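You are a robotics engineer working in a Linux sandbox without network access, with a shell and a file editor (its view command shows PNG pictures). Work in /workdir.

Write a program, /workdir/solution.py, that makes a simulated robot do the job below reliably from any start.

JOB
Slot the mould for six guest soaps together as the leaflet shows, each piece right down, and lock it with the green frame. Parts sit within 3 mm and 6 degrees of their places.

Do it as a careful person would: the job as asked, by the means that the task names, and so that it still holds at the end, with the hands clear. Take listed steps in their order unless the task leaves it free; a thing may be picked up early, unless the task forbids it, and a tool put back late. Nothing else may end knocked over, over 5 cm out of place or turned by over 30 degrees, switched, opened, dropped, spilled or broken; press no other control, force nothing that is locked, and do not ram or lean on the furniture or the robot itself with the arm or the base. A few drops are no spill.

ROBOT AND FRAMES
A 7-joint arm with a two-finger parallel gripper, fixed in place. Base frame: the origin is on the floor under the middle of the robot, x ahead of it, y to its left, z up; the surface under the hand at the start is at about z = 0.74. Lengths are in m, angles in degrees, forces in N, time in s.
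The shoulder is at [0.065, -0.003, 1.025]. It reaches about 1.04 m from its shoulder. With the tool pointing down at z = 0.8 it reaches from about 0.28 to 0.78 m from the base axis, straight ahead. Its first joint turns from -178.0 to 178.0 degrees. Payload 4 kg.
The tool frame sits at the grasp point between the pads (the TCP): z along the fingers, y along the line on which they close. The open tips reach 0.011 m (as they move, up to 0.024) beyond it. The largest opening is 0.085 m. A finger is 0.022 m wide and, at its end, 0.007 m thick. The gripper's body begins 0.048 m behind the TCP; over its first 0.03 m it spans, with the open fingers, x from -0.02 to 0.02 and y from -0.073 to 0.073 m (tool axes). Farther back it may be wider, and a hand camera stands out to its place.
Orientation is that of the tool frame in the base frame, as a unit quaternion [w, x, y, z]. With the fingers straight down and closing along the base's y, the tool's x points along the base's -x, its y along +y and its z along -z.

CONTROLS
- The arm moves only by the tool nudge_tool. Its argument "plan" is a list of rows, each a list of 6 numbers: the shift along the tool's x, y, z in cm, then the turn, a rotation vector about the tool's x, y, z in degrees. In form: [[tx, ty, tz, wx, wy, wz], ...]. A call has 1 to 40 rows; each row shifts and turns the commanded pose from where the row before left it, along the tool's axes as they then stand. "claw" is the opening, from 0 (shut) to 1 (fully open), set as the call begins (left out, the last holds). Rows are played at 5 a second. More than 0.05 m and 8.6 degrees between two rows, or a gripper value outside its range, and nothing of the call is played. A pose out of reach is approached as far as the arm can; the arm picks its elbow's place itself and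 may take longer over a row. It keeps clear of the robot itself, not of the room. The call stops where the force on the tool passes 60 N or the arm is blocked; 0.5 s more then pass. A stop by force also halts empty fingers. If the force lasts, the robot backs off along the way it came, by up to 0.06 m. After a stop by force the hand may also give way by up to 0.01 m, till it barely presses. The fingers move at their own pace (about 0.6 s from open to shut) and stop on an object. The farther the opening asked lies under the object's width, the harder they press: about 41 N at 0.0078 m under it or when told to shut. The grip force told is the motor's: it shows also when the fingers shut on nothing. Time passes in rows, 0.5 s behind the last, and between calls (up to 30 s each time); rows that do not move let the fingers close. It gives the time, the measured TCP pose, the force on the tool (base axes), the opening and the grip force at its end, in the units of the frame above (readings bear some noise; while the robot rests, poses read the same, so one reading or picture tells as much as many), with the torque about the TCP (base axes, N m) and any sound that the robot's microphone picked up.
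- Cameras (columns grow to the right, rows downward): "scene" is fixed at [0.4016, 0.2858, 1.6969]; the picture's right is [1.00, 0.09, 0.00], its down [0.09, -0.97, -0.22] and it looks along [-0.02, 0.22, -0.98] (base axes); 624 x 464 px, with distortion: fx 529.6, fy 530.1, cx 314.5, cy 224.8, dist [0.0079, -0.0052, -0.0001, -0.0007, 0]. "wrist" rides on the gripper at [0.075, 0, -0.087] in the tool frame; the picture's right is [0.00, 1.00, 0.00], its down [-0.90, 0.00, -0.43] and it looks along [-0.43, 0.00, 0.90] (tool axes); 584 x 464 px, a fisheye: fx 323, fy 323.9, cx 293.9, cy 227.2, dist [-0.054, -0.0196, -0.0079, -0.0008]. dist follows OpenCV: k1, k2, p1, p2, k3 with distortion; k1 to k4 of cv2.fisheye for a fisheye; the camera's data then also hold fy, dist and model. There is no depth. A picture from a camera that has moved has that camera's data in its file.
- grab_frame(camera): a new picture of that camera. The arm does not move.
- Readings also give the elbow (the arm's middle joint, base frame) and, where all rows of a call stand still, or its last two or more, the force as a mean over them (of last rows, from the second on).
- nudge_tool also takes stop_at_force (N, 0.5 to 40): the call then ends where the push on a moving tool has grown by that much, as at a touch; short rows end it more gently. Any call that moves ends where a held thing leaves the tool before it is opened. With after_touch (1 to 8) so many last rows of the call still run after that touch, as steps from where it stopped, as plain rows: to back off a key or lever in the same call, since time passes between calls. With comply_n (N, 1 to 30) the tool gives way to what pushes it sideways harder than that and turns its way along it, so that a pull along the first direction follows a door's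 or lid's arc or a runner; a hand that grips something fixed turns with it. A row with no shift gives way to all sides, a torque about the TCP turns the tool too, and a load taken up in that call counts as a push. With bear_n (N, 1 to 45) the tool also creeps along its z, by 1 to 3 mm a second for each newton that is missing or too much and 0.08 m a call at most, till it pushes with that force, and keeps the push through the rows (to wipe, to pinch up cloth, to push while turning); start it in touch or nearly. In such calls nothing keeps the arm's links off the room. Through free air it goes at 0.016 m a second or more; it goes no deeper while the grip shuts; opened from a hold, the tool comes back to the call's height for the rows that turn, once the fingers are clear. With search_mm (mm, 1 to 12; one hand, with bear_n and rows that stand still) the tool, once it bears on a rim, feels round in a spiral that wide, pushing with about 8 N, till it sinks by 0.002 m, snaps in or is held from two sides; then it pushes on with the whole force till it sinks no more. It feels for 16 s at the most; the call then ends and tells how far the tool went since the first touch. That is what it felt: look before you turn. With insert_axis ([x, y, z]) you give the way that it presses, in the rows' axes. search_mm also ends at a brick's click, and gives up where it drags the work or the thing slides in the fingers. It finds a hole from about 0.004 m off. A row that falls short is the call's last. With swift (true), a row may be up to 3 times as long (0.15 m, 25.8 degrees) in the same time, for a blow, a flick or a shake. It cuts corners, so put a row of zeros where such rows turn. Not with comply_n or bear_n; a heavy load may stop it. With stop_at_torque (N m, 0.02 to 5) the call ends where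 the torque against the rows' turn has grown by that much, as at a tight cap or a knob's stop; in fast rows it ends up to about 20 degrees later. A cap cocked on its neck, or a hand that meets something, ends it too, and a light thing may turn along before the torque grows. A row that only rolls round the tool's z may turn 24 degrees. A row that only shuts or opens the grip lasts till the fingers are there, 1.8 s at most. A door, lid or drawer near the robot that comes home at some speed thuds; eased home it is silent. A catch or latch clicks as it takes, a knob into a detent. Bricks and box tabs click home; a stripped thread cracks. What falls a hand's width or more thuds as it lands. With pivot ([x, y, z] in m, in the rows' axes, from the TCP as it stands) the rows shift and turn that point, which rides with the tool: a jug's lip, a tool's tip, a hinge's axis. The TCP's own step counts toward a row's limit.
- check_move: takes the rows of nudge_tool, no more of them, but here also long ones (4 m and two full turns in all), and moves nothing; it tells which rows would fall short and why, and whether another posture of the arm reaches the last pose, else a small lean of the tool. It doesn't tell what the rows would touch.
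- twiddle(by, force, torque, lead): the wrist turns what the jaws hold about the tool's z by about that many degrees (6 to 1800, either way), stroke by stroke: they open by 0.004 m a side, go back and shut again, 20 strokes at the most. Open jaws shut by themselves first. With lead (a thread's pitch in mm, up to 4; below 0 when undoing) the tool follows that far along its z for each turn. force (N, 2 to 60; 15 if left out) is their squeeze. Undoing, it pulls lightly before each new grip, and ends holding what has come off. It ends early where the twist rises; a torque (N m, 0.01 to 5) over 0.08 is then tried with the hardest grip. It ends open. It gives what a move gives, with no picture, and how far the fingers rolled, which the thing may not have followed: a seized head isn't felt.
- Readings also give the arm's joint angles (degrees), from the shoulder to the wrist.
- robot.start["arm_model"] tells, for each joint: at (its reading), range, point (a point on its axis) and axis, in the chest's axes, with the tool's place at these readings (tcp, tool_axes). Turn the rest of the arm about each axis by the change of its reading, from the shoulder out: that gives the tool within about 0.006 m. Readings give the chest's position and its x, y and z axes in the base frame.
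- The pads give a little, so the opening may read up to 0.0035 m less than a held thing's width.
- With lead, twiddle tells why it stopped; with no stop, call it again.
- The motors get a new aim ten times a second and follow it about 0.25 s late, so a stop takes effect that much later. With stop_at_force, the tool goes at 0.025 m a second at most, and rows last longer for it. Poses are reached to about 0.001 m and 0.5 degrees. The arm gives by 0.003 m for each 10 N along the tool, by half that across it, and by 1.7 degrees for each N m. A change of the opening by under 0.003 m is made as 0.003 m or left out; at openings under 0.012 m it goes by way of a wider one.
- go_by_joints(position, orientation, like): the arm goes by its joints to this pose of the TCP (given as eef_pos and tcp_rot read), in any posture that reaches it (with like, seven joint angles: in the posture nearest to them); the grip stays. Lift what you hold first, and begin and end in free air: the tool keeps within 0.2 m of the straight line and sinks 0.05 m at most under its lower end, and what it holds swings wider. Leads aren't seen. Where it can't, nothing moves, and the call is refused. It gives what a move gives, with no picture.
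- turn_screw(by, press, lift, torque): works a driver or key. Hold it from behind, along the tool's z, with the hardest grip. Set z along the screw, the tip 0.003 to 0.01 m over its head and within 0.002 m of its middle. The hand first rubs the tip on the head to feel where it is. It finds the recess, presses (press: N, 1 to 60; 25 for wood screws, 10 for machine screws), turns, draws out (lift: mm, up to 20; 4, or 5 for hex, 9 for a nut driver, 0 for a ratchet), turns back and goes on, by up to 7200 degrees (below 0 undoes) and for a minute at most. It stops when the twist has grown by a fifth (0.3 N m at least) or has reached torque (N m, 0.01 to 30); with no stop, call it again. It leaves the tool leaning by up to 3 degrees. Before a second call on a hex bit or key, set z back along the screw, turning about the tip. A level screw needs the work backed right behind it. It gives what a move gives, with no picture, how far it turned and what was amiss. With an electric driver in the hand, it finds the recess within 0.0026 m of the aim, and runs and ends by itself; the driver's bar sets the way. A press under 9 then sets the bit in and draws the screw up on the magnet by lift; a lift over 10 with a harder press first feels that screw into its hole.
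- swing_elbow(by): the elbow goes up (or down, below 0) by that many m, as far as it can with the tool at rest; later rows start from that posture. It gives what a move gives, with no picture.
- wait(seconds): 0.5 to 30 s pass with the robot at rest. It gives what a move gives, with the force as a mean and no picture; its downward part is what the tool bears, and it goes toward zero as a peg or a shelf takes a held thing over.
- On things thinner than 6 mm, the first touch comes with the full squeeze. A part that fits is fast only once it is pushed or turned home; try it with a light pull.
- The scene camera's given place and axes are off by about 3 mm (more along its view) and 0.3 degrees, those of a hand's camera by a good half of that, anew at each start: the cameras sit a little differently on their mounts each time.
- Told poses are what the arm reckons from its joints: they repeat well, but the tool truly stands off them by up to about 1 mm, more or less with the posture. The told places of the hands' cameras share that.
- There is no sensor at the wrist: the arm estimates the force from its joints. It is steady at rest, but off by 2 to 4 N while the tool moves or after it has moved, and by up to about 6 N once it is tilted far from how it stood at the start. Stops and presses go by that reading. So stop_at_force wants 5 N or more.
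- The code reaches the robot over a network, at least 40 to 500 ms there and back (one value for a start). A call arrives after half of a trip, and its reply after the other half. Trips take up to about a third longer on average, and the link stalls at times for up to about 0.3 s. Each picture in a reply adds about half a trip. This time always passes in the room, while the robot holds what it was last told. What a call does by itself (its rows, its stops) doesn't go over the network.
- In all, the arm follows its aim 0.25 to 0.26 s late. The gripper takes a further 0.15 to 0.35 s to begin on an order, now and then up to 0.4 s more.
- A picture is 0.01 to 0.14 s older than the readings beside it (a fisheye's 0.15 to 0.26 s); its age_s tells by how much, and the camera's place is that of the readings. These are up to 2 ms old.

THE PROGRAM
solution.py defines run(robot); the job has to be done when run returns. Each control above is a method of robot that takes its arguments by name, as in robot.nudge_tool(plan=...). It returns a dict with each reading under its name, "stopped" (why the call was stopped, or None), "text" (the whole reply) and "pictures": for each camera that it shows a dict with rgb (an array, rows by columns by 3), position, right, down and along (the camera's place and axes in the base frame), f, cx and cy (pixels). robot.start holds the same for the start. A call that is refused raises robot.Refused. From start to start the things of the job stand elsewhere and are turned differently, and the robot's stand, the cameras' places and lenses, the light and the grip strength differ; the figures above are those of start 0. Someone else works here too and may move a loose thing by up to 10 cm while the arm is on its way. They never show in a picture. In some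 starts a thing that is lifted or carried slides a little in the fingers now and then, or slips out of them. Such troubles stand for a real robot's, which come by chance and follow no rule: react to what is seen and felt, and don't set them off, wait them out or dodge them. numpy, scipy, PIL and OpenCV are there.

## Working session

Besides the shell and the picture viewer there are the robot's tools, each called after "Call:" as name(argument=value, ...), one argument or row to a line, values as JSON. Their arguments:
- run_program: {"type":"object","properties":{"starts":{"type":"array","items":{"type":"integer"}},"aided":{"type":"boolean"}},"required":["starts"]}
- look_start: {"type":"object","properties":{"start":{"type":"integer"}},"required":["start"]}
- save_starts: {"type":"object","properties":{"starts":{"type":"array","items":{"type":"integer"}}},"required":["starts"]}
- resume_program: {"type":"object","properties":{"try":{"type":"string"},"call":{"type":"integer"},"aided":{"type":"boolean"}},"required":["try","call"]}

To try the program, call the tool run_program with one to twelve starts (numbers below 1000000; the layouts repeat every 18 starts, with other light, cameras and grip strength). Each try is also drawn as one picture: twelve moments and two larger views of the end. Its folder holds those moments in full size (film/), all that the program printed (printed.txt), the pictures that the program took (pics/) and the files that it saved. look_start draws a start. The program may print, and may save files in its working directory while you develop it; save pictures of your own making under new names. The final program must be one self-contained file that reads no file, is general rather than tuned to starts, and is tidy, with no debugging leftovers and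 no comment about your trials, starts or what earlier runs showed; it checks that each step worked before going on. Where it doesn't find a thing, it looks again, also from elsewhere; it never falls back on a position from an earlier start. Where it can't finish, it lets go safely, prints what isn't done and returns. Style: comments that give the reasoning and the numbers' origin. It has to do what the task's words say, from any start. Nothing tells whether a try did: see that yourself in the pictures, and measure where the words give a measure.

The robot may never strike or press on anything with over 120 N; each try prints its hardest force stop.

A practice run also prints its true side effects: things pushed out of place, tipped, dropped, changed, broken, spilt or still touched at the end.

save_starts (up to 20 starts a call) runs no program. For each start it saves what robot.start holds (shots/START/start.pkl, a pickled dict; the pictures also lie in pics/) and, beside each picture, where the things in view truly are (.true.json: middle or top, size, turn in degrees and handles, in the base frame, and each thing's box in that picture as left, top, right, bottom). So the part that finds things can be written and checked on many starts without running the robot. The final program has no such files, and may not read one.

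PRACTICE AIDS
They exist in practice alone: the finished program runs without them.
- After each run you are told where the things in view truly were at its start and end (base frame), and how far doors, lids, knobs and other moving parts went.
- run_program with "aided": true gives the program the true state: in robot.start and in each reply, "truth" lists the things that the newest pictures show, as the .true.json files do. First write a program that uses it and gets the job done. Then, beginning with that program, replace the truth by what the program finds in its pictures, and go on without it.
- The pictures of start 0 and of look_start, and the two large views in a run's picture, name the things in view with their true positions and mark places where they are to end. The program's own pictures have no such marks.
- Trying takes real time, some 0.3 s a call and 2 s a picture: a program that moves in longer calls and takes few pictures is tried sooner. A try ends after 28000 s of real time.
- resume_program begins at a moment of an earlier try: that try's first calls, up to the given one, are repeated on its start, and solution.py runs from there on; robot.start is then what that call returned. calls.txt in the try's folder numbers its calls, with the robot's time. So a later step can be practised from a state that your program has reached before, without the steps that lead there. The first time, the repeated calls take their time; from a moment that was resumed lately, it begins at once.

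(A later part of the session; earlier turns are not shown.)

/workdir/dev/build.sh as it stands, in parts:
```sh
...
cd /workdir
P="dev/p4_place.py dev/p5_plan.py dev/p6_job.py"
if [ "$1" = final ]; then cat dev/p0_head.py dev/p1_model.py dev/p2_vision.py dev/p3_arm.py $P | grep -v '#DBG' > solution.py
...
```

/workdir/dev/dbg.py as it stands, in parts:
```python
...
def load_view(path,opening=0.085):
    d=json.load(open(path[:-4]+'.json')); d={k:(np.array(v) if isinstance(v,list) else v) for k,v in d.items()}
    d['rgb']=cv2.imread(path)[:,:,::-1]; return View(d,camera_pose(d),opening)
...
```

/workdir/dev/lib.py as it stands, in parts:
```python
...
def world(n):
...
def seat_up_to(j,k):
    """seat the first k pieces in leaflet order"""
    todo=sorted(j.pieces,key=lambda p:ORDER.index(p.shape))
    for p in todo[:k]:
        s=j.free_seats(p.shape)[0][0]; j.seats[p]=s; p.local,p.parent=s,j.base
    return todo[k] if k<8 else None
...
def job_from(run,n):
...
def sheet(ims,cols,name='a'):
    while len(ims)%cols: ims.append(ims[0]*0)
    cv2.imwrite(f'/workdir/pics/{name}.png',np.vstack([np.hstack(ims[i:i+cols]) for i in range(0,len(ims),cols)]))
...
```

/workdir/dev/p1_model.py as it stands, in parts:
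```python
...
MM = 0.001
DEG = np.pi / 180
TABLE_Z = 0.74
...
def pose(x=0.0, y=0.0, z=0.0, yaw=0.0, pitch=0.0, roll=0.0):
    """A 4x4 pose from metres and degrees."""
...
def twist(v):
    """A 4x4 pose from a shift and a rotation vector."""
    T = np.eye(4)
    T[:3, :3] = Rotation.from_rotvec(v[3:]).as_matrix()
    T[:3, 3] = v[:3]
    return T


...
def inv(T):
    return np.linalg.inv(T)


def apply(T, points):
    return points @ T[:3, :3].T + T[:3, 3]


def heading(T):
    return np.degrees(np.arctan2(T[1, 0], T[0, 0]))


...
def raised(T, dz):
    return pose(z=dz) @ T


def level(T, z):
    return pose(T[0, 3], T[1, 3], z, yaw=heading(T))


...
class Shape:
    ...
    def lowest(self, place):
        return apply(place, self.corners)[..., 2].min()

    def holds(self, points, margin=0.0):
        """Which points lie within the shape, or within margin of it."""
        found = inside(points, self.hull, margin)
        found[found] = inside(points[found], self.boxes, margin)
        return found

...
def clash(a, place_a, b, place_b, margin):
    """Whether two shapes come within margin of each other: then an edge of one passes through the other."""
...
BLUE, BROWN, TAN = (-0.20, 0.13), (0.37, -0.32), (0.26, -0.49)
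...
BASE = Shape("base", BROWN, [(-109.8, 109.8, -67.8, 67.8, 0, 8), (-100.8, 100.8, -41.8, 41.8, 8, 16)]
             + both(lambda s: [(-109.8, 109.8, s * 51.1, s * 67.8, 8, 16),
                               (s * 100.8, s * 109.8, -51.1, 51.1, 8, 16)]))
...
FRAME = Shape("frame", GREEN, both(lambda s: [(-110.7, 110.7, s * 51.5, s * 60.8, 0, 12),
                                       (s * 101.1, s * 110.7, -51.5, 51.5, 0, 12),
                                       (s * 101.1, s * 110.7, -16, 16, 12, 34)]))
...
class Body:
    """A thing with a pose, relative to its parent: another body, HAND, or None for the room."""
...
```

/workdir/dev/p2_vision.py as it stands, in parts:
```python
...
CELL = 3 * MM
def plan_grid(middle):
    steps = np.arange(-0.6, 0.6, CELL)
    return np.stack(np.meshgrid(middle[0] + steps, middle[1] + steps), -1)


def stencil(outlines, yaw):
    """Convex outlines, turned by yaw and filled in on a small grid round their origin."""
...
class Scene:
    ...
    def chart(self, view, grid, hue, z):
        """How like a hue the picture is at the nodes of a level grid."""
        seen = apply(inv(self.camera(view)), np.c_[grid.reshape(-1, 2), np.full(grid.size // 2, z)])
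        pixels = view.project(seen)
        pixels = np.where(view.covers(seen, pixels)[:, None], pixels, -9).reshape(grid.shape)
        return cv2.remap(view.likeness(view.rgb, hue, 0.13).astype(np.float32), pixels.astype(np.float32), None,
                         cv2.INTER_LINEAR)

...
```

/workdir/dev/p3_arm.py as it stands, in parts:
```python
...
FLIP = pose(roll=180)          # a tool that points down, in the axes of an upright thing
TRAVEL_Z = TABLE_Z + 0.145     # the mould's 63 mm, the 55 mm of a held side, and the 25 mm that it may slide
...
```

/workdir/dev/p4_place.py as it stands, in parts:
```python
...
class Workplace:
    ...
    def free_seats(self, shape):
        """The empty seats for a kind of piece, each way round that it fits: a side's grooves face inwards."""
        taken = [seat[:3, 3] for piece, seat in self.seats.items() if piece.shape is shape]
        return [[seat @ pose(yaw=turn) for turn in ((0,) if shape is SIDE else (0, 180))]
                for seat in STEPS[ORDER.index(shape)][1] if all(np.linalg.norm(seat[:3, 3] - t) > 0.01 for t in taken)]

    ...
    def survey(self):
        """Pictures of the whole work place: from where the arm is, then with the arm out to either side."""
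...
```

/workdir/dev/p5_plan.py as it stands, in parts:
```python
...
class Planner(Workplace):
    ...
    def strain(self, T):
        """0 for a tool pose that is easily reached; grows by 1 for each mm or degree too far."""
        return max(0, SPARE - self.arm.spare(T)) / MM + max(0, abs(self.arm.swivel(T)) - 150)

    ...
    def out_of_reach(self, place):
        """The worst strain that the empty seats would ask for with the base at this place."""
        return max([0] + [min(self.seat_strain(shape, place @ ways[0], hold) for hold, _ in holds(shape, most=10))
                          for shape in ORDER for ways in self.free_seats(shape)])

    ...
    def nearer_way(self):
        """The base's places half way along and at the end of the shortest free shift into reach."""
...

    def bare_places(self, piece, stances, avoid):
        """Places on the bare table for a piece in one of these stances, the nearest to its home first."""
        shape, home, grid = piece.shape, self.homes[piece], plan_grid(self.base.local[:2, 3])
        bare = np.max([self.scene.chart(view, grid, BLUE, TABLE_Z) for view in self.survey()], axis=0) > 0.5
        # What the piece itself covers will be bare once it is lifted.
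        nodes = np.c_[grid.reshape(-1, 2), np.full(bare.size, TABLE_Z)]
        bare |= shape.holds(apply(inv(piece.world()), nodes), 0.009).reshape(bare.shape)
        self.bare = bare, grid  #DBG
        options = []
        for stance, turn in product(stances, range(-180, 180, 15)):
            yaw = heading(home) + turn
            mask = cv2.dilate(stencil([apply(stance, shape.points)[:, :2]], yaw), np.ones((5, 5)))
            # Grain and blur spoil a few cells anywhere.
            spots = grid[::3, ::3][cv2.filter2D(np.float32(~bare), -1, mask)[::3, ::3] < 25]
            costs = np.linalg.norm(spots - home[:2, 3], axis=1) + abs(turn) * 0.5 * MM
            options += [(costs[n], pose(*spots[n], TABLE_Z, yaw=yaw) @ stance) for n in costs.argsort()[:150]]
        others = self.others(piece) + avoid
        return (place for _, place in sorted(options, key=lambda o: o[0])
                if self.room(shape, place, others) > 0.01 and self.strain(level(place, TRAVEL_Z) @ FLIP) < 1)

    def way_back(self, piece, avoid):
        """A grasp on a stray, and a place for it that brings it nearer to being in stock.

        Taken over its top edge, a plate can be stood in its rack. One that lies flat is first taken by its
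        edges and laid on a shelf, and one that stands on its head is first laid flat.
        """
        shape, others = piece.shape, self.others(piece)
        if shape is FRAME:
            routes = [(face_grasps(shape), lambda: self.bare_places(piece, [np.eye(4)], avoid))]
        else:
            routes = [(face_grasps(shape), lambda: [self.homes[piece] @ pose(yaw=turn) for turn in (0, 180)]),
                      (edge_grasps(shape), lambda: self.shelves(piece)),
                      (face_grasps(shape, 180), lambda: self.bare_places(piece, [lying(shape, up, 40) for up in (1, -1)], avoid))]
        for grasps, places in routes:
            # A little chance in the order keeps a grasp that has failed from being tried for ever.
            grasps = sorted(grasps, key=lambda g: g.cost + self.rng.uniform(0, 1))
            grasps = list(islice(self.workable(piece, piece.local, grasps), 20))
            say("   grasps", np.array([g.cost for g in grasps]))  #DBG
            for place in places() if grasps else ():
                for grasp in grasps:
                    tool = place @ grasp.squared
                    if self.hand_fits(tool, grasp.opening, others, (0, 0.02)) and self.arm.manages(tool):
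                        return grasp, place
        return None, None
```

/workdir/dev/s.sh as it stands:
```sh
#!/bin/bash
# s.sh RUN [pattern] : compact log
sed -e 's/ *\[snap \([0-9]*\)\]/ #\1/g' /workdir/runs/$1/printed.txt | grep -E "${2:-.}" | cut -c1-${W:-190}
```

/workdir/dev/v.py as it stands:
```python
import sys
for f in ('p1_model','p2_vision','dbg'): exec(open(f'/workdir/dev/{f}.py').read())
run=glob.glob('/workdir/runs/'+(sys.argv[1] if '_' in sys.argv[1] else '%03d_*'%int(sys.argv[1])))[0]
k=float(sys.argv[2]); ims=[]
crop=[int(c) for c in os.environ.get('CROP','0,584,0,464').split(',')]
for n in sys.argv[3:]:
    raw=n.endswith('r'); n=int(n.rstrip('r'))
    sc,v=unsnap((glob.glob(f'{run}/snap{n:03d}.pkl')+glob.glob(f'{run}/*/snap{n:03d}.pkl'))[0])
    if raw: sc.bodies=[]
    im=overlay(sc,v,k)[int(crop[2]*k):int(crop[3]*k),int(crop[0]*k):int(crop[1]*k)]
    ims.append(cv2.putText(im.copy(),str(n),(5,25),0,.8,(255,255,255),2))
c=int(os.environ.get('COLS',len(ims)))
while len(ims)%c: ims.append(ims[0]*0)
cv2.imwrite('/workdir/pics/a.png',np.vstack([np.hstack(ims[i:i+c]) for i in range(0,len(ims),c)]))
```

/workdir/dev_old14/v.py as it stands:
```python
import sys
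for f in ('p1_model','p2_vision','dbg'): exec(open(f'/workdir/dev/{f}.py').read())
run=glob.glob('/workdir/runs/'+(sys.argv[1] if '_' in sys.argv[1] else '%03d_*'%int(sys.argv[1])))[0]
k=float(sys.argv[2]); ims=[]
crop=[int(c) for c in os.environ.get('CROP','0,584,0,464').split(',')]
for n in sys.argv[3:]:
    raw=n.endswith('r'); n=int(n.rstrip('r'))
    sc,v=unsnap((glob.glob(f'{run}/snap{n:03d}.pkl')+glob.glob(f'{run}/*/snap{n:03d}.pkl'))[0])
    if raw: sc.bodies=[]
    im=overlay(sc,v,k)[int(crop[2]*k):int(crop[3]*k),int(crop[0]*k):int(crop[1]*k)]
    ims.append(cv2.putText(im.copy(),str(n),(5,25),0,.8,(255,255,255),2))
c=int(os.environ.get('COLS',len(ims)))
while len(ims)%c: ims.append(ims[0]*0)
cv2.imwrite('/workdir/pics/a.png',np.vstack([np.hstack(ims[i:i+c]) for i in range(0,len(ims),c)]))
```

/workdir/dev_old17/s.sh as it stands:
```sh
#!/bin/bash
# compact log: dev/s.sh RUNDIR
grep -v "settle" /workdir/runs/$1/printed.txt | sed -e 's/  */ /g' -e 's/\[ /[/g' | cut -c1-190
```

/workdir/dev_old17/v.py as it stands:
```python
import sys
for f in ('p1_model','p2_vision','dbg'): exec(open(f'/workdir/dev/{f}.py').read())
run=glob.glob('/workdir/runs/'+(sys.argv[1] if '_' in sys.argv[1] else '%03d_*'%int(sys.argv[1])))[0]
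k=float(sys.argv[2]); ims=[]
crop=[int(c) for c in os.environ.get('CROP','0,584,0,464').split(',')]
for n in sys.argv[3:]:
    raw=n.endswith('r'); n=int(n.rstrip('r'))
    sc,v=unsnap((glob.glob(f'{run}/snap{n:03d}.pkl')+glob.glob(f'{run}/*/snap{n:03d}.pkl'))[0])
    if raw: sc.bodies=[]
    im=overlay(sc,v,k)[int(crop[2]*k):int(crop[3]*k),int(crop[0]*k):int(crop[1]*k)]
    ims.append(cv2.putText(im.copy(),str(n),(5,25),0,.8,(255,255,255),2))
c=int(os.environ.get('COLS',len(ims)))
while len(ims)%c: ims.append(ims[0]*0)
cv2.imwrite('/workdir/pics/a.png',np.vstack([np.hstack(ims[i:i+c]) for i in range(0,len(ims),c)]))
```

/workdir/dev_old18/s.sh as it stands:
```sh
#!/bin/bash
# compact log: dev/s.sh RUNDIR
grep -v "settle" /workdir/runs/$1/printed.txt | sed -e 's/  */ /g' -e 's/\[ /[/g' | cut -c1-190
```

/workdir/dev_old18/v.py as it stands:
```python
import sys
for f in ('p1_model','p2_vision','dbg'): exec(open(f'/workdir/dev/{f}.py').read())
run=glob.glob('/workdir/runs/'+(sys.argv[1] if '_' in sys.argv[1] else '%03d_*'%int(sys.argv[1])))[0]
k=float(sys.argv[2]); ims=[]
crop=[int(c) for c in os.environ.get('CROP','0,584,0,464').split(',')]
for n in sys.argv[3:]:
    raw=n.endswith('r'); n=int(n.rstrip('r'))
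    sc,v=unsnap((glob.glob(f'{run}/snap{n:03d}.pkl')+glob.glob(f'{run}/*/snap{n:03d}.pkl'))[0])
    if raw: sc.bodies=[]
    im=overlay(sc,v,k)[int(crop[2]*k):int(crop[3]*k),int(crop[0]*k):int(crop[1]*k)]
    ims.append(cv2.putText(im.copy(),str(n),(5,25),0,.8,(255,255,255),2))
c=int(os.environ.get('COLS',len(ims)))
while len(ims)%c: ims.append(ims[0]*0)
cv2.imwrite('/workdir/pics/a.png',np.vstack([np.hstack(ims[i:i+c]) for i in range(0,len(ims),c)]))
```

View /workdir/pics/a.png

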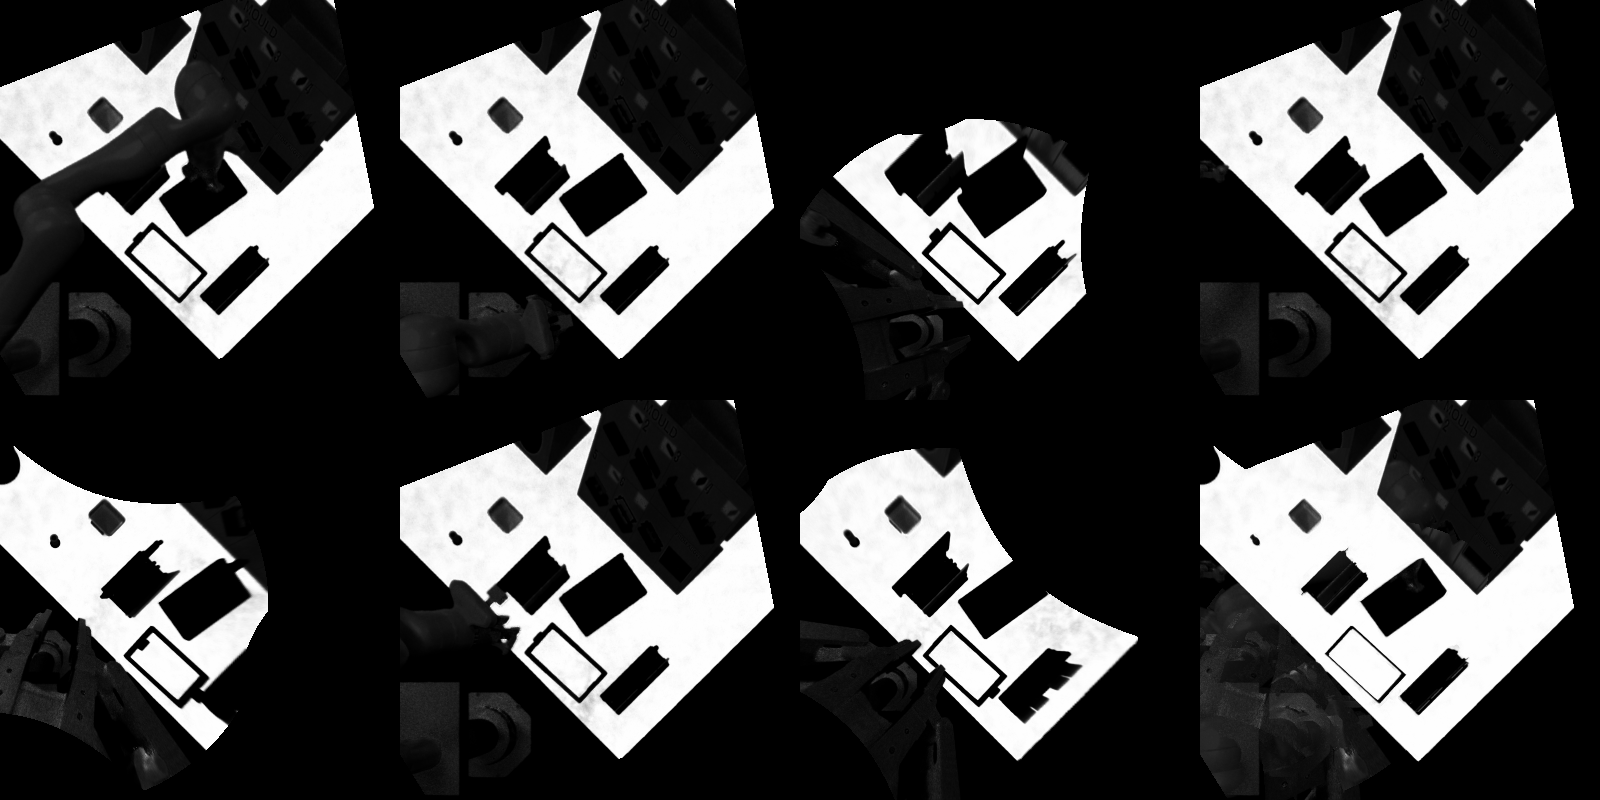

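View /workdir/pics/b.png

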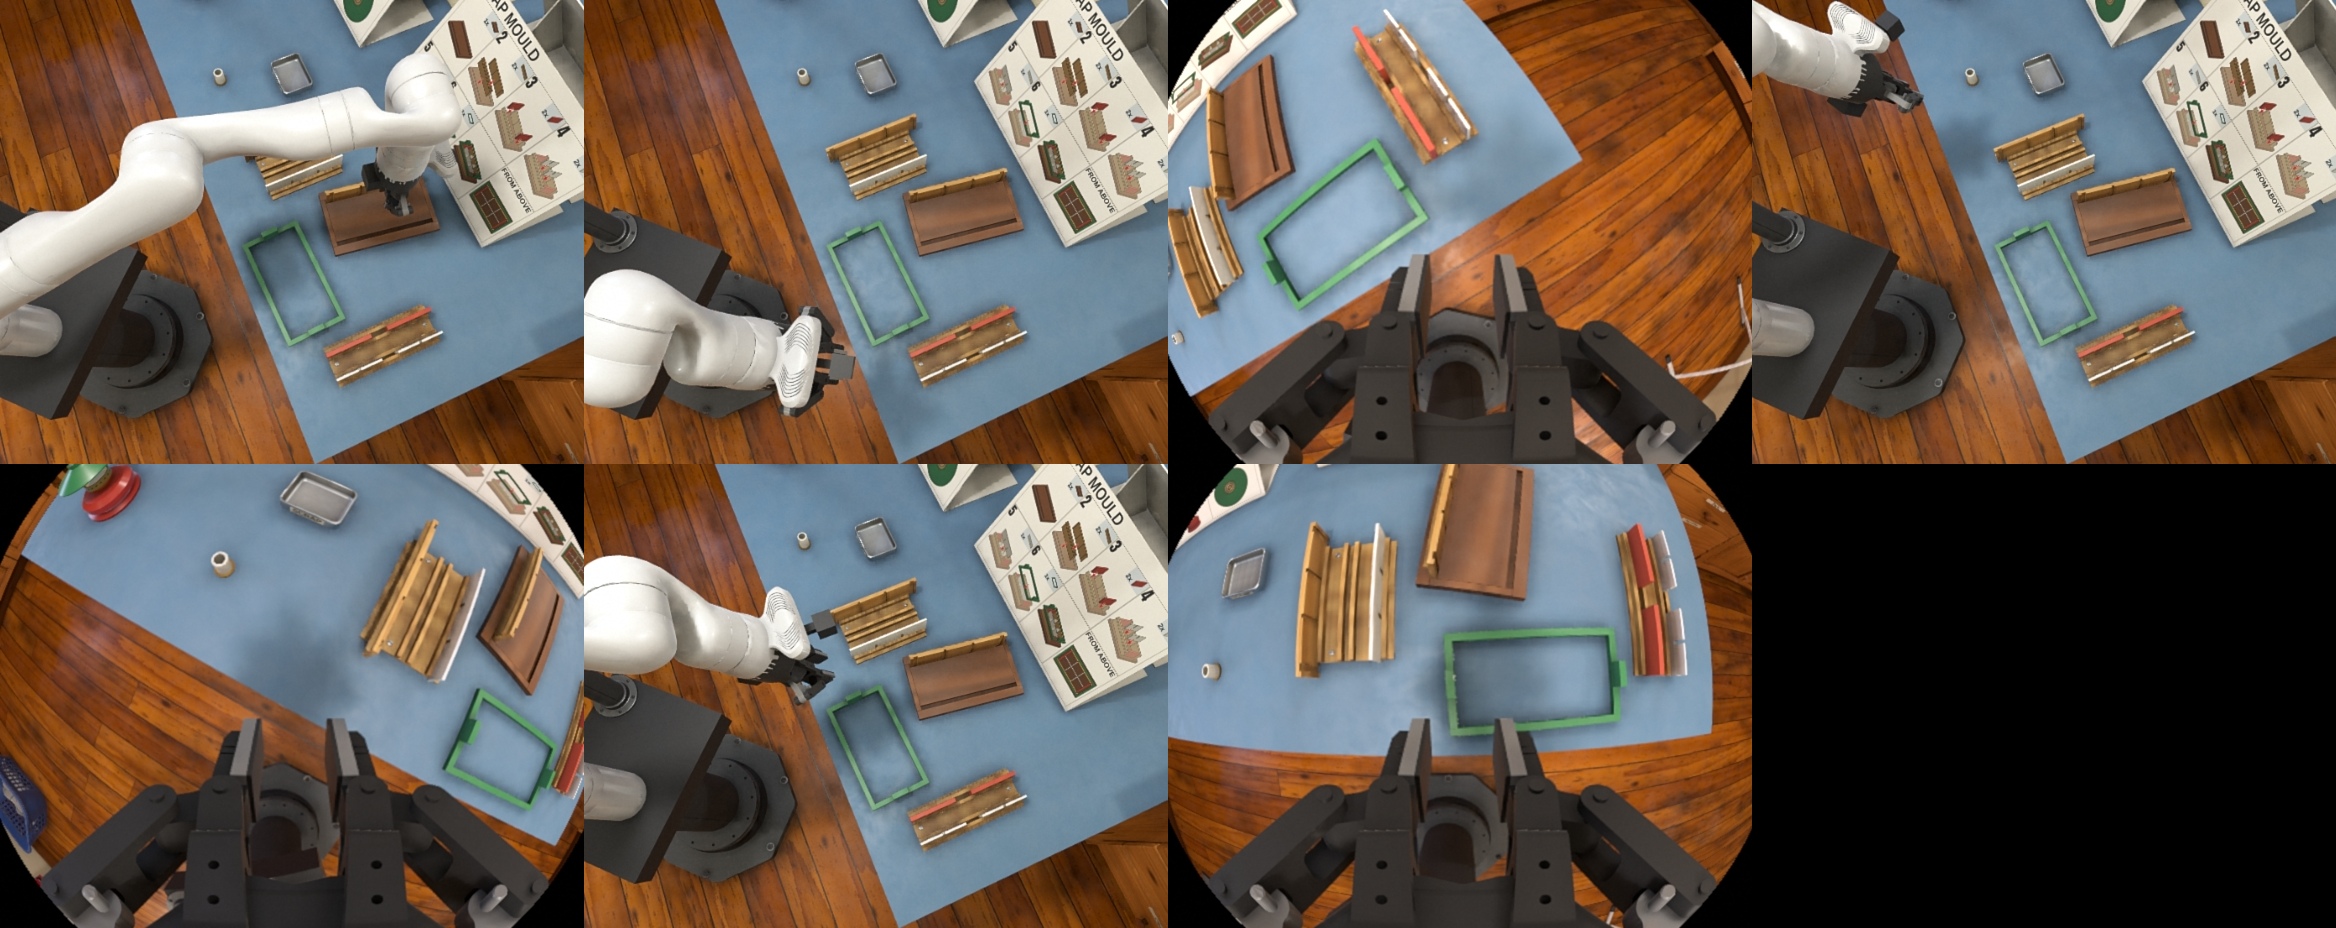

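```bash
cd /workdir; cat > dev/t19.py <<'EOF'
exec(open('/workdir/dev/lib.py').read())
out=[]
for run,sn,names in (('021_start30',16,['091_scene','094_scene','100_scene','105_scene']),('021_start26',16,None)):
    j,v=job_from(run,sn)
    if names is None:
        names=sorted(os.path.basename(f)[:-4] for f in glob.glob(f'/workdir/runs/{run}/pics/*scene.png'))[-4:]
    views=[load_view(f'/workdir/runs/{run}/pics/{n}.png',0.026) for n in names]
    grid=plan_grid(j.base.local[:2,3]); piece=j.frame; shape=FRAME; home=piece.local
    way=j.nearer_way(); avoid=[Body(BASE,p) for p in way]
    bare=np.max([j.scene.chart(v,grid,BLUE,TABLE_Z) for v in views],0)>.5
    nodes = np.c_[grid.reshape(-1, 2), np.full(bare.size, TABLE_Z)]
    bare |= shape.holds(apply(inv(piece.world()), nodes), 0.012).reshape(bare.shape)
    bare=cv2.medianBlur(np.uint8(bare),3)
    room=np.uint8(np.minimum(cv2.distanceTransform(bare,cv2.DIST_L2,5)*3,255))
    opts=[]; t=time.process_time()
    for turn in range(-90,90,10):
        yaw=heading(home)+turn
        cl=cv2.erode(room,np.uint8(stencil([shape.points[:,:2]],yaw)))[::2,::2]
        for s,c in zip(grid[::2,::2][cl>0],cl[cl>0]): opts.append((c,turn,pose(*s,TABLE_Z,yaw=yaw)))
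    print(len(opts),time.process_time()-t)
    others=j.others(piece)+avoid
    good=[o for o in opts if j.strain(level(o[2],TRAVEL_Z)@FLIP)<1 and j.room(shape,o[2],others)>.01]
    good.sort(key=lambda o:-float(o[0]))
    im=cv2.cvtColor(bare*255,cv2.COLOR_GRAY2BGR)
    for c,turn,p in good[:3]+good[3::max(1,len(good)//8)]:
        print(c,turn,p[:2,3].round(3), np.linalg.norm(p[:2,3]-home[:2,3]).round(3))
    for k,(c,turn,p) in enumerate(good[::max(1,len(good)//12)]):
        cv2.polylines(im,[cv2.convexHull(np.int32((apply(p,shape.points)[:,:2]-grid[0,0])/CELL))],True,(0,0,255) if k==0 else (0,200,0))
    for p in way: cv2.polylines(im,[cv2.convexHull(np.int32((apply(p,BASE.points)[:,:2]-grid[0,0])/CELL))],True,(255,0,0))
    out.append(cv2.resize(im[::-1],None,fx=2,fy=2,interpolation=0))
sheet(out,2)
EOF
python3 dev/t19.py
```

```text
3620 0.3515294040000003
6 -90 [0.24 0.57] 0.387
6 -90 [0.23 0.58] 0.396
6 -90 [0.22 0.58] 0.404
6 -90 [0.22 0.59] 0.413
4 -90 [0.24 0.58] 0.392
4 -90 [0.22 0.59] 0.409
3 -90 [0.23 0.57] 0.391
3 -90 [0.22 0.58] 0.408
3 -90 [0.22 0.59] 0.417
3 -80 [0.24 0.58] 0.388
2726 0.42849295600000037
21 -10 [0.33 0.33] 0.026
21 -10 [0.33 0.34] 0.021
21 -10 [0.32 0.34] 0.018
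21 -10 [0.32 0.35] 0.02
14 -10 [0.3  0.36] 0.036
10 -10 [0.29 0.36] 0.042
8 -10 [0.32 0.33] 0.034
6 0 [0.34 0.32] 0.038
4 -20 [0.3  0.37] 0.038
4 -10 [0.29 0.35] 0.043
3 0 [0.32 0.33] 0.028
```

View /workdir/pics/a.png

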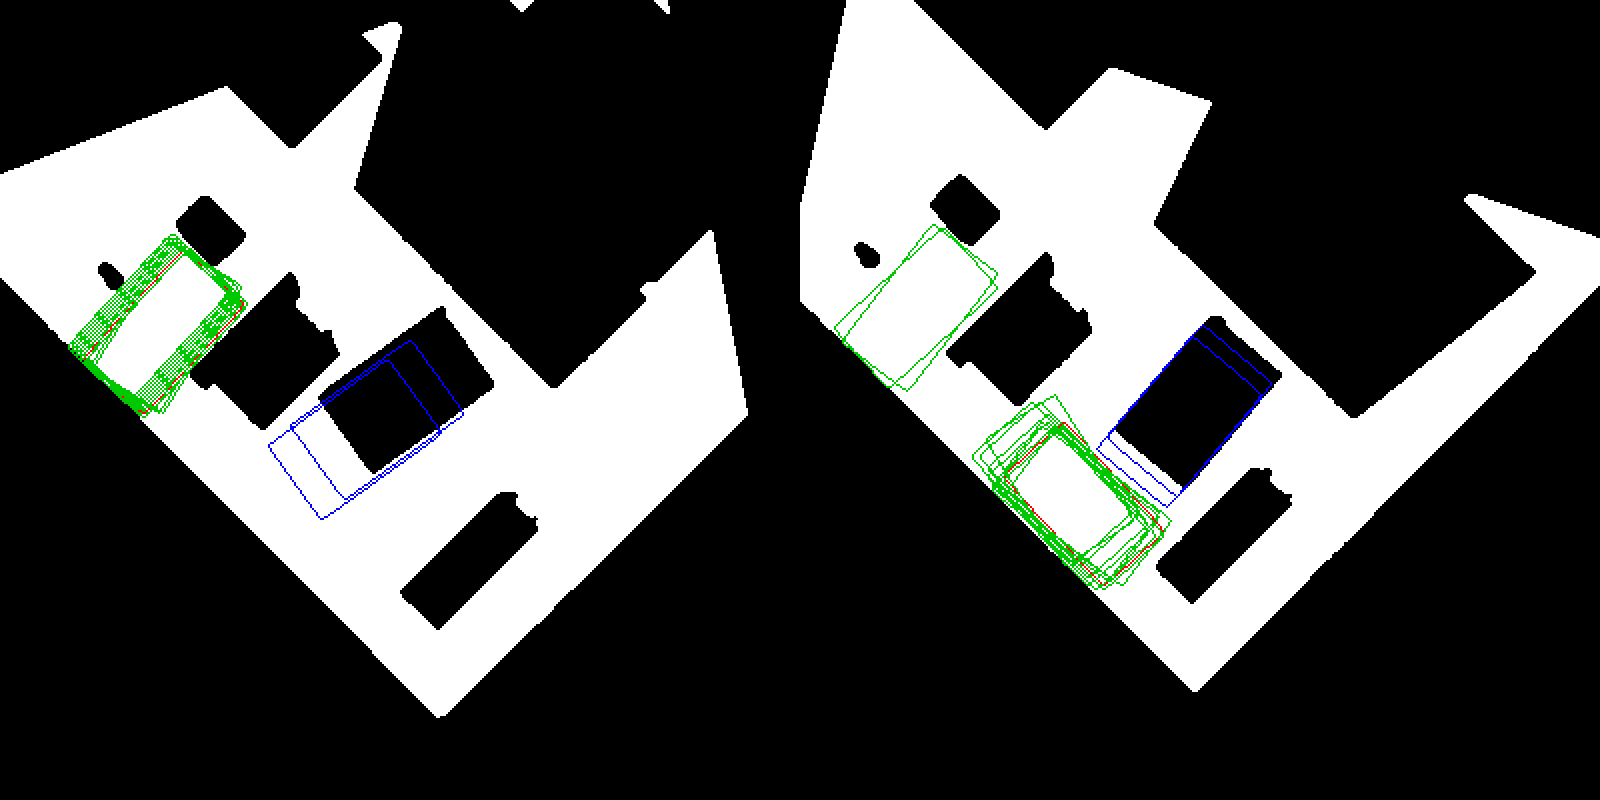

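```bash
cd /workdir; python3 - <<'EOF'
s=open('dev/p5_plan.py').read()
a=s.index('    def bare_places'); b=s.index('    def way_back')
s=s[:a]+'''    def clearances(self, piece, grid):
        """For each node of a grid on the table, how many mm it is from anything but this piece."""
        # Only the fixed camera looks down steeply enough not to see under the rims of things.
        bare = np.max([self.scene.chart(view, grid, BLUE, TABLE_Z)
                       for view in self.survey() if not view.on_hand], axis=0) > 0.5
        nodes = np.c_[grid.reshape(-1, 2), np.full(bare.size, TABLE_Z)]
        bare |= piece.shape.holds(apply(inv(piece.world()), nodes), 0.012).reshape(bare.shape)
        bare = cv2.medianBlur(np.uint8(bare), 3)
        # The table's edge needs no berth: a strip of 21 mm beyond it counts as bare.
        outline = max(cv2.findContours(bare, cv2.RETR_EXTERNAL, cv2.CHAIN_APPROX_SIMPLE)[0], key=cv2.contourArea)
        beyond = cv2.dilate(1 - cv2.fillConvexPoly(0 * bare, cv2.convexHull(outline), 1), np.ones((3, 3)))
        bare |= beyond & (cv2.distanceTransform(beyond, cv2.DIST_L2, 5) * CELL < 0.024)
        return np.uint8(np.minimum(cv2.distanceTransform(bare, cv2.DIST_L2, 5) * CELL / MM, 99))

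    def bare_places(self, piece, stances, avoid):
        """Places on the bare table for a piece in one of these stances: roomy ones near its home first."""
        shape, home, grid = piece.shape, self.homes[piece], plan_grid(self.base.local[:2, 3])
        clearances, options = self.clearances(piece, grid), []
        for stance, turn in product(stances, range(-180, 180, 10)):
            yaw = heading(home) + turn
            room = cv2.erode(clearances, np.uint8(stencil([apply(stance, shape.points)[:, :2]], yaw)))[::2, ::2]
            # The fixed camera errs by about 5 mm; from 18 mm on, more room is no better.
            spots, lack = grid[::2, ::2][room > 5], 18 - np.minimum(room[room > 5], 18)
            costs = np.linalg.norm(spots - home[:2, 3], axis=1) + abs(turn) * 0.5 * MM + lack * 0.05
            options += [(costs[n], pose(*spots[n], TABLE_Z, yaw=yaw) @ stance) for n in costs.argsort()[:500]]
        others = self.others(piece) + avoid
        return (place for _, place in sorted(options, key=lambda o: o[0])
                if self.strain(level(place, TRAVEL_Z) @ FLIP) < 1 and self.room(shape, place, others) > 0.01)

'''+s[b:]
open('dev/p5_plan.py','w').write(s)
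EOF
cat > dev/t19.py <<'EOF'
exec(open('/workdir/dev/lib.py').read())
out=[]
for run,sn,names in (('021_start30',16,['091_scene','094_scene','100_scene','105_scene']),('021_start26',16,None)):
    j,v=job_from(run,sn)
    if names is None:
        names=sorted(os.path.basename(f)[:-4] for f in glob.glob(f'/workdir/runs/{run}/pics/*scene.png'))[-4:]
    views=[load_view(f'/workdir/runs/{run}/pics/{n}.png',0.026) for n in names]
    j.survey=lambda:views; j.homes[j.frame]=j.frame.local
    grid=plan_grid(j.base.local[:2,3]); way=j.nearer_way(); t=time.process_time()
    g,p=j.way_back(j.frame,[Body(BASE,p) for p in way]); print(p[:2,3],heading(p),time.process_time()-t)
    im=cv2.cvtColor(np.uint8(np.minimum(j.clearances(j.frame,grid)*12.,255)),cv2.COLOR_GRAY2BGR)
    cv2.polylines(im,[cv2.convexHull(np.int32((apply(p,FRAME.points)[:,:2]-grid[0,0])/CELL))],True,(0,0,255))
    for p in way: cv2.polylines(im,[cv2.convexHull(np.int32((apply(p,BASE.points)[:,:2]-grid[0,0])/CELL))],True,(255,0,0))
    out.append(cv2.resize(im[::-1],None,fx=1.6,fy=1.6,interpolation=0))
sheet(out,2,'b')
EOF
python3 dev/t19.py; COLS=5 python3 dev/v.py 020_start2 0.7 12 13 14 19 20; cp pics/a.png pics/c.png;  COLS=5 python3 dev/v.py 020_start6 0.7 27 34 40 41 42; python3 -c "
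import cv2,numpy as np
cv2.imwrite('pics/a.png',np.vstack([cv2.imread('pics/c.png'),cv2.imread('pics/a.png')]))"
```

```text
   grasps [0. 0. 0. 1. 1. 1. 1. 1. 1. 2. 2. 2. 2. 2. 2. 3. 3. 3. 3.]
[0.22 0.57] 47.39312702996122 3.013823069
   grasps [0. 0. 1. 1. 1. 1. 2. 2. 2. 2. 3. 3.]
[0.33 0.34] 142.42455411405967 1.515248681000001
```

View /workdir/pics/b.png

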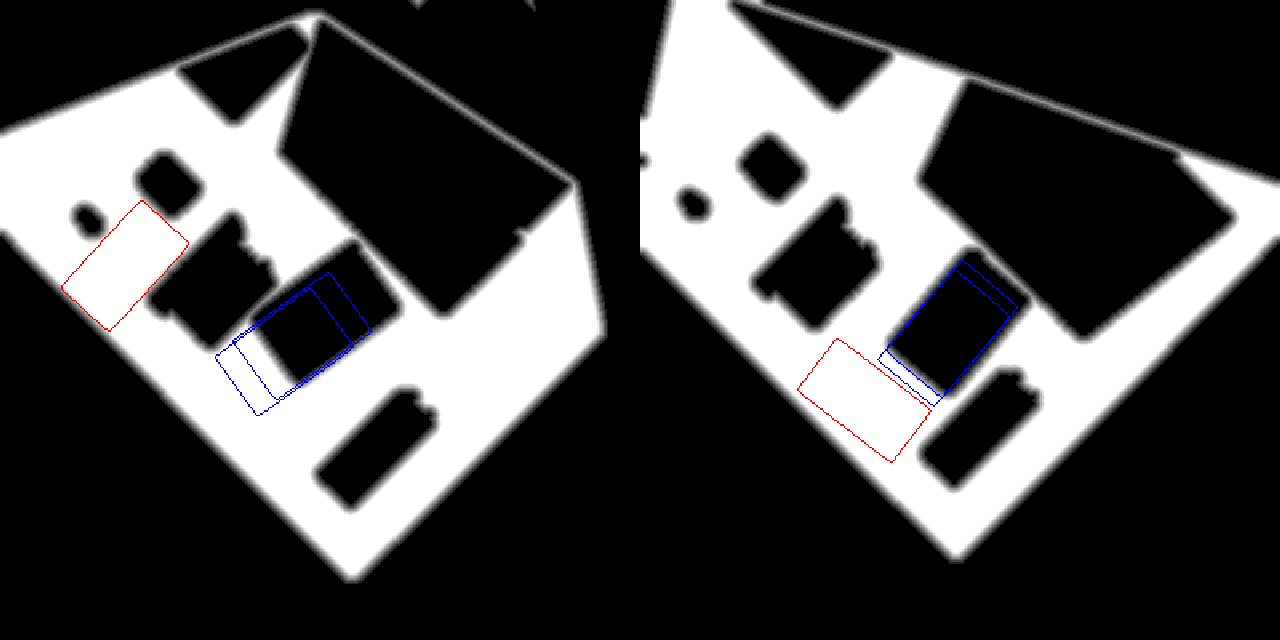

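View /workdir/pics/a.png

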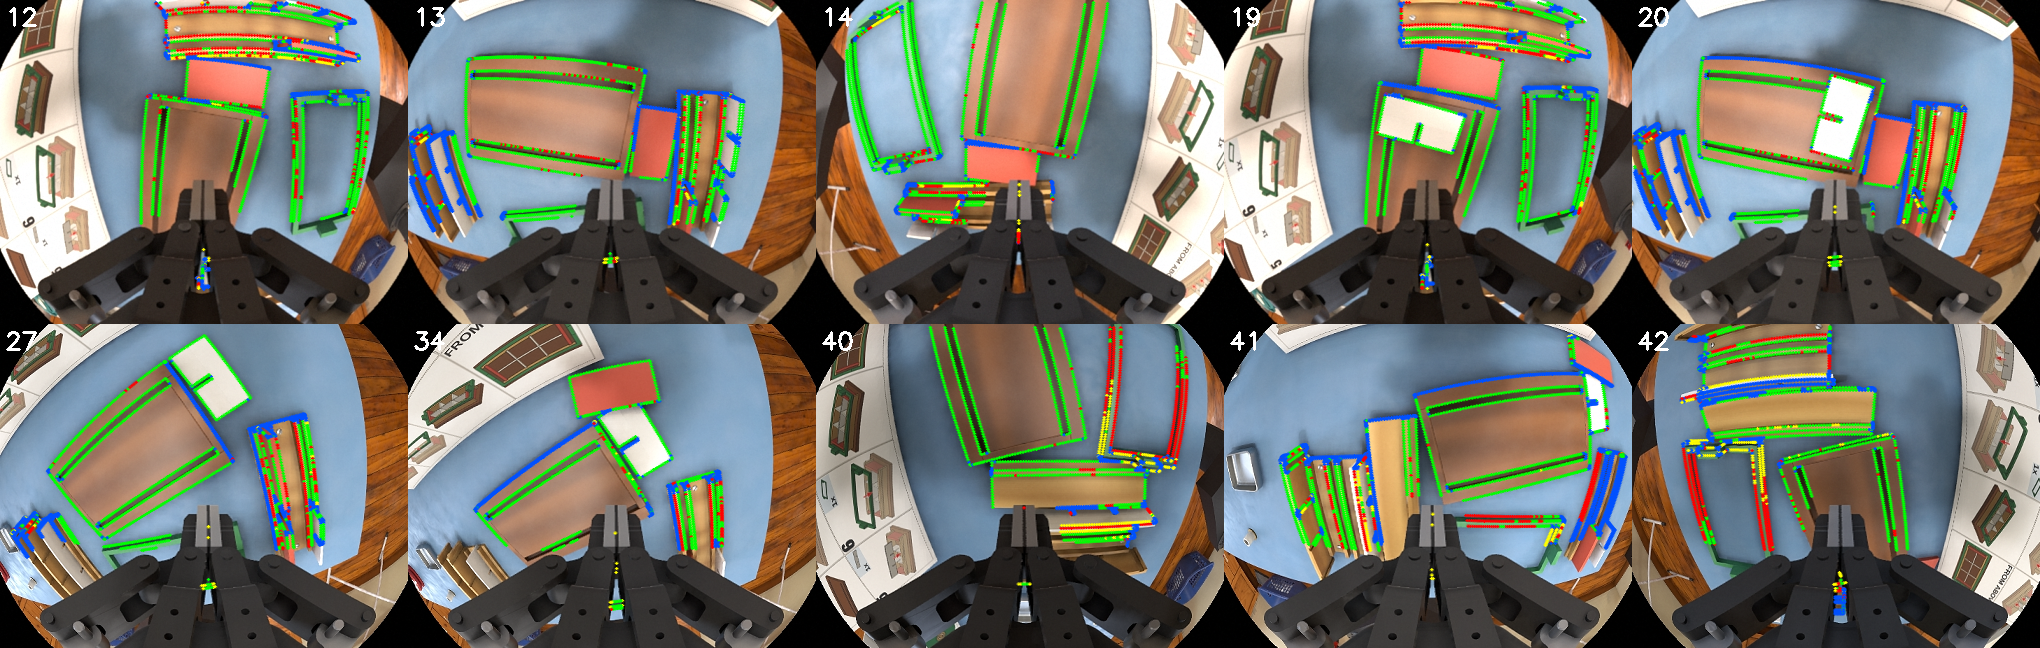

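```bash
cd /workdir; dev/s.sh 018_start8 | tail -25; tail -22 runs/018_start8/calls.txt; grep -c . runs/*/calls.txt | tr '\n' ' '; for r in runs/01[3-8]_* runs/02*; do echo $r $(grep -c SLID $r/printed.txt) $(grep -ci 'drop\|left the' $r/printed.txt); done
```

```text
 #67       seen x [0.22 0.53] y [0.13 0.19] z [35.55 35.82] F [-0.1, -0.8, -0.1] drift [ 0.34  0.03  0.53 -0.13]
      pushed [ 0.51 -0.06]
HOME short divider
   held ['0.84', '0.84'] [-0.04  0.22 -0.15 -0.    0.03  0.11] w 0.0040 T:[-0.9 -0.3  0.6] tilt 0 
   settle base match 0.84 moved [ 0.07  0.14 -0.19  0.05 -0.04 -0.  ]
 #68       seen x [-0.28 -0.06] y [0.02 0.07] z [6.27 6.44] F [0.3, 0.7, 0.1] drift [ 0.23  0.02  0.56 -0.01]
   settle base match 0.89 moved [-0.47  0.35  0.28  0.02  0.02  0.01]
 #69 CHECK short divider match ['0.94', '1.00'] [ 0.69 -0.75  0.13 -0.57 -0.38  0.18] rise 0.4 lean [0.07 0.55] T:[-0.6 -0.6 -0.4] tilt 0
 #70 #71 == long divider cost 0.4 clock 418.8
   spot long divider match 1.00 [-0.    0.12 -0.05  0.29  0.02  0.05] T:[ 1.  -0.2  0.3] tilt 0
 #72    width 0.0040 38.9 [-0.6, 0.6, 0.4]
   stopped: stopped in row 12: the held thing left the tool; the commanded pose is [-0.8, -0.6, 0.0] [] [52.2, 65.7, 19.3, 29.9, -15.3, 100.5, 8.9]
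DROPPED clock: 438.6
eef_pos: [0.4768, 0.4549, 0.8717]
tcp_rot: [0.056, 0.894, 0.43, -0.117]
wrist_force: [-0.8, -0.7, 0.0]
mean force: [-0.83, -0.67, 0.02]
wrist_torque: [-0.06, -0.34, 0.19]
width: 0.0
grip_force: 33.6
joint angles: [52.2, 65.7, 19.3, 30.0, -15.3, 100.5, 8.9]
elbow: [0.2999, 0.3001, 1.196]
chest position: [-0.0001, 0.0001, 1.0249]
chest axes: [[1.0, 0.0, 0.0], [0.0, 1.0, 0.0], [0.0, 0.0, 1.0]]
 #73 #74 
262 415.5 s wait
263 415.7 s grab_frame
264 417.6 s nudge_tool
265 418.8 s wait
266 419.1 s grab_frame
267 425.6 s nudge_tool
268 426.8 s wait
269 427.1 s grab_frame
270 428.5 s nudge_tool
271 430.8 s nudge_tool
272 432.4 s nudge_tool
273 434.1 s nudge_tool
274 437.4 s nudge_tool
275 438.6 s wait
276 438.9 s grab_frame
277 440.2 s wait
278 440.4 s grab_frame
279 441.8 s wait
280 442.1 s grab_frame
281 443.7 s nudge_tool
282 445.0 s wait
283 445.2 s grab_frame
runs/003_start9/calls.txt:3 runs/004_start9/calls.txt:32 runs/005_start9/calls.txt:79 runs/006_start9/calls.txt:151 runs/007_start9/calls.txt:160 runs/008_start0/calls.txt:72 runs/009_start13/calls.txt:22 runs/010_start13/calls.txt:2 runs/011_start13/calls.txt:101 runs/012_start13/calls.txt:103 runs/013_start13/calls.txt:123 runs/014_start13/calls.txt:92 runs/014_start4/calls.txt:160 runs/015_start13/calls.txt:296 runs/015_start4/calls.txt:388 runs/016_start2/calls.txt:189 runs/016_start4/calls.txt:482 runs/016_start5/calls.txt:289 runs/016_start6/calls.txt:414 runs/017_start4/calls.txt:300 runs/017_start5/calls.txt:355 runs/018_start0/calls.txt:340 runs/018_start1/calls.txt:311 runs/018_start12/calls.txt:391 runs/018_start8/calls.txt:283 runs/019_start8/calls.txt:11 runs/020_start2/calls.txt:262 runs/020_start6/calls.txt:152 runs/021_start26/calls.txt:382 runs/021_start30/calls.txt:490 runs/013_start13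 1 0
runs/014_start13 0 0
runs/014_start4 12 0
runs/015_start13 3 0
runs/015_start4 0 0
runs/016_start2 0 0
runs/016_start4 0 0
runs/016_start5 0 0
runs/016_start6 1 0
runs/017_start4 0 0
runs/017_start5 0 0
runs/018_start0 1 0
runs/018_start1 3 0
runs/018_start12 2 0
runs/018_start8 2 2
runs/020_start2 1 0
runs/020_start6 0 0
runs/021_start26 2 0
runs/021_start30 0 0
```

View /workdir/runs/018_start8/film.png

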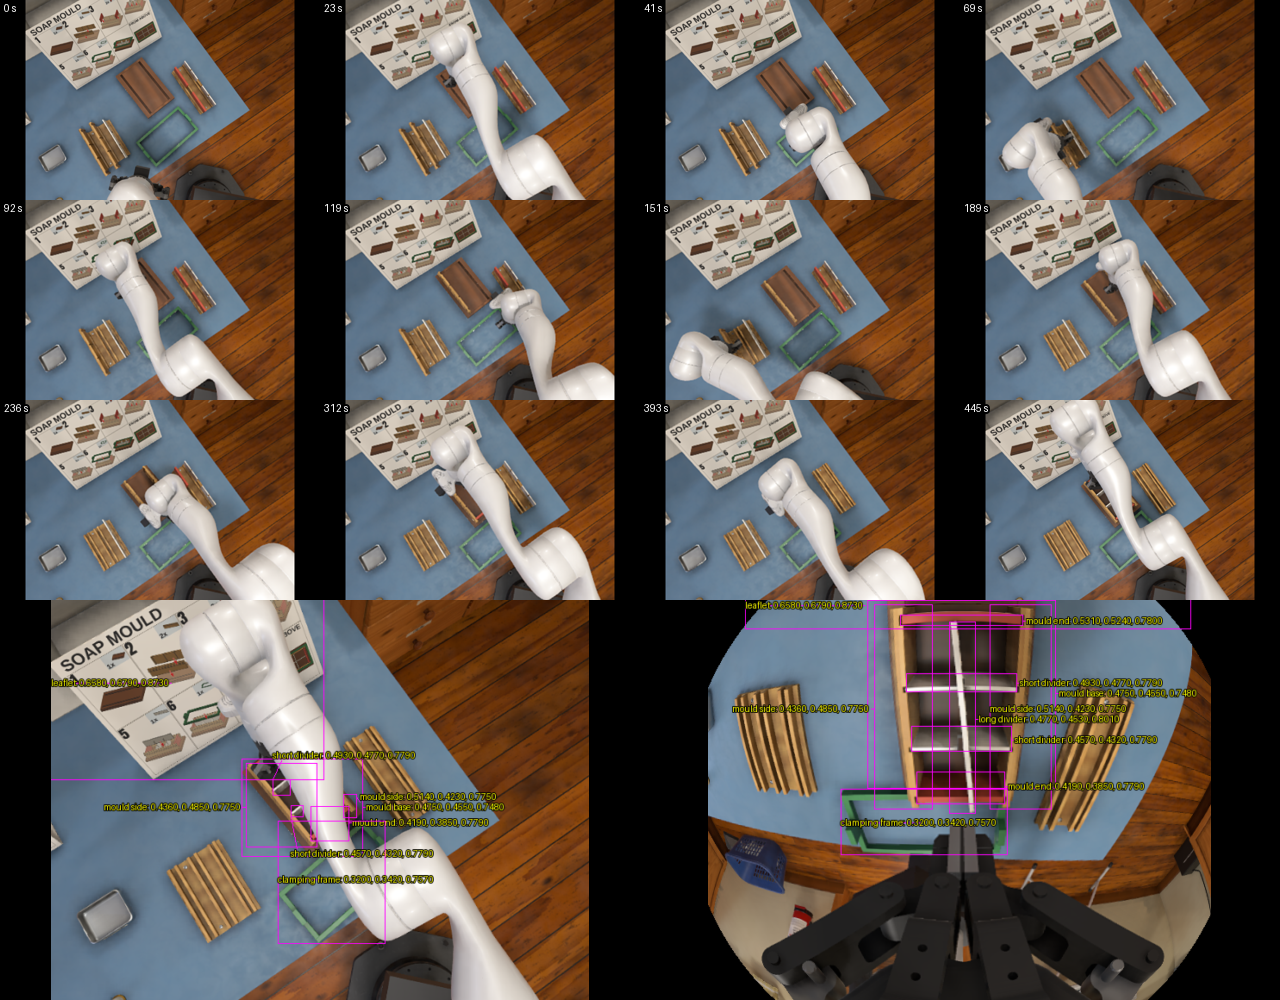

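```bash
cd /workdir; python3 -c "import mujoco" 2>&1 | tail -1; python3 -c "import pybullet" 2>&1 | tail -1; which gcc g++ cc clang; python3 -c "import numba" 2>&1 | tail -1
cat > dev/t20.py <<'EOF'
# plausible resting poses of fallen pieces (quasi-static random descent) -> /tmp/drops.pkl
exec(open('/workdir/dev/lib.py').read())
from multiprocessing import Pool
say=lambda *a:None
def scene(seed):
    rng=np.random.default_rng(seed); n=seed%18; k=int(rng.integers(0,8))
    j,r,T=world(n)
    if j.out_of_reach(j.base.local)>4 and k>0:
        way=j.nearer_way(); j.base.local=way[1]
        if j.room(BASE,way[1],[j.frame])<.004: j.frame.local=j.homes[j.frame]=j.racks[0].local@pose(-.02,-.15,0) if n==12 else pose(-.012,-.02)@j.frame.local
    p=seat_up_to(j,k); return j,p,rng,k
def one(seed):
    j,p,rng,k=scene(seed); sh=p.shape
    seat=j.base.local@j.free_seats(sh)[0][0]; home=p.local; u=min(1,rng.uniform(0,1.25))
    dy=(heading(seat)-heading(home)+90)%180-90
    xy=home[:2,3]+u*(seat[:2,3]-home[:2,3])+rng.normal(size=2)*(.004 if u==1 else .012)
    mid=pose(*sh.middle)
    T=pose(*xy,.86,yaw=heading(home)+u*dy+rng.normal()*(3 if u==1 else 8),pitch=rng.normal()*4,roll=rng.normal()*(3 if sh is FRAME else 12))
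    obs=[(o.shape,o.world()) for o in j.others(p) if np.linalg.norm(o.world()[:2,3]-xy)<.33]
    def ok(T):
        P=T@inv(mid); return sh.lowest(P)>=TABLE_Z and not any(clash(sh,P,s,w,0) for s,w in obs)
    while ok(raised(T,-.001)): T=raised(T,-.001)
    corners=sh.points-sh.middle
    for it in range(2500):
        sc=10**rng.uniform(-1.2,0); pv=apply(T,corners[rng.integers(len(corners))]) if rng.random()<.7 else T[:3,3]
        if rng.random()<.5:
            P=apply(T,corners); pv=P[np.argmin(P[:,2]+rng.normal(size=len(P))*.002)]
        ax=T[:3,0]*rng.normal()*6 if rng.random()<.5 else rng.normal(size=3)*2
        D=twist(np.r_[rng.normal(size=3)*.001*sc*(rng.random()<.6),ax*DEG*sc]); N=pose(*pv)@D@pose(*-pv)@T
        if N[2,3]-T[2,3]+.3*np.linalg.norm(D[:2,3])<0 and ok(N): T=N
    return seed,T@inv(mid),u
if __name__=='__main__':
    t=time.time(); res=Pool(2).map(one,range(int(sys.argv[1])),1); pickle.dump(res,open('/tmp/drops.pkl','wb')); print(time.time()-t)
EOF
OMP_NUM_THREADS=1 OPENBLAS_NUM_THREADS=1 python3 dev/t20.py 216
```

```text
ModuleNotFoundError: No module named 'pybullet'
ModuleNotFoundError: No module named 'numba'
220.4814383983612which: no gcc in (/usr/local/sbin:/usr/local/bin:/usr/sbin:/usr/bin:/sbin:/bin)
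which: no g++ in (/usr/local/sbin:/usr/local/bin:/usr/sbin:/usr/bin:/sbin:/bin)
which: no cc in (/usr/local/sbin:/usr/local/bin:/usr/sbin:/usr/bin:/sbin:/bin)
which: no clang in (/usr/local/sbin:/usr/local/bin:/usr/sbin:/usr/bin:/sbin:/bin)
```

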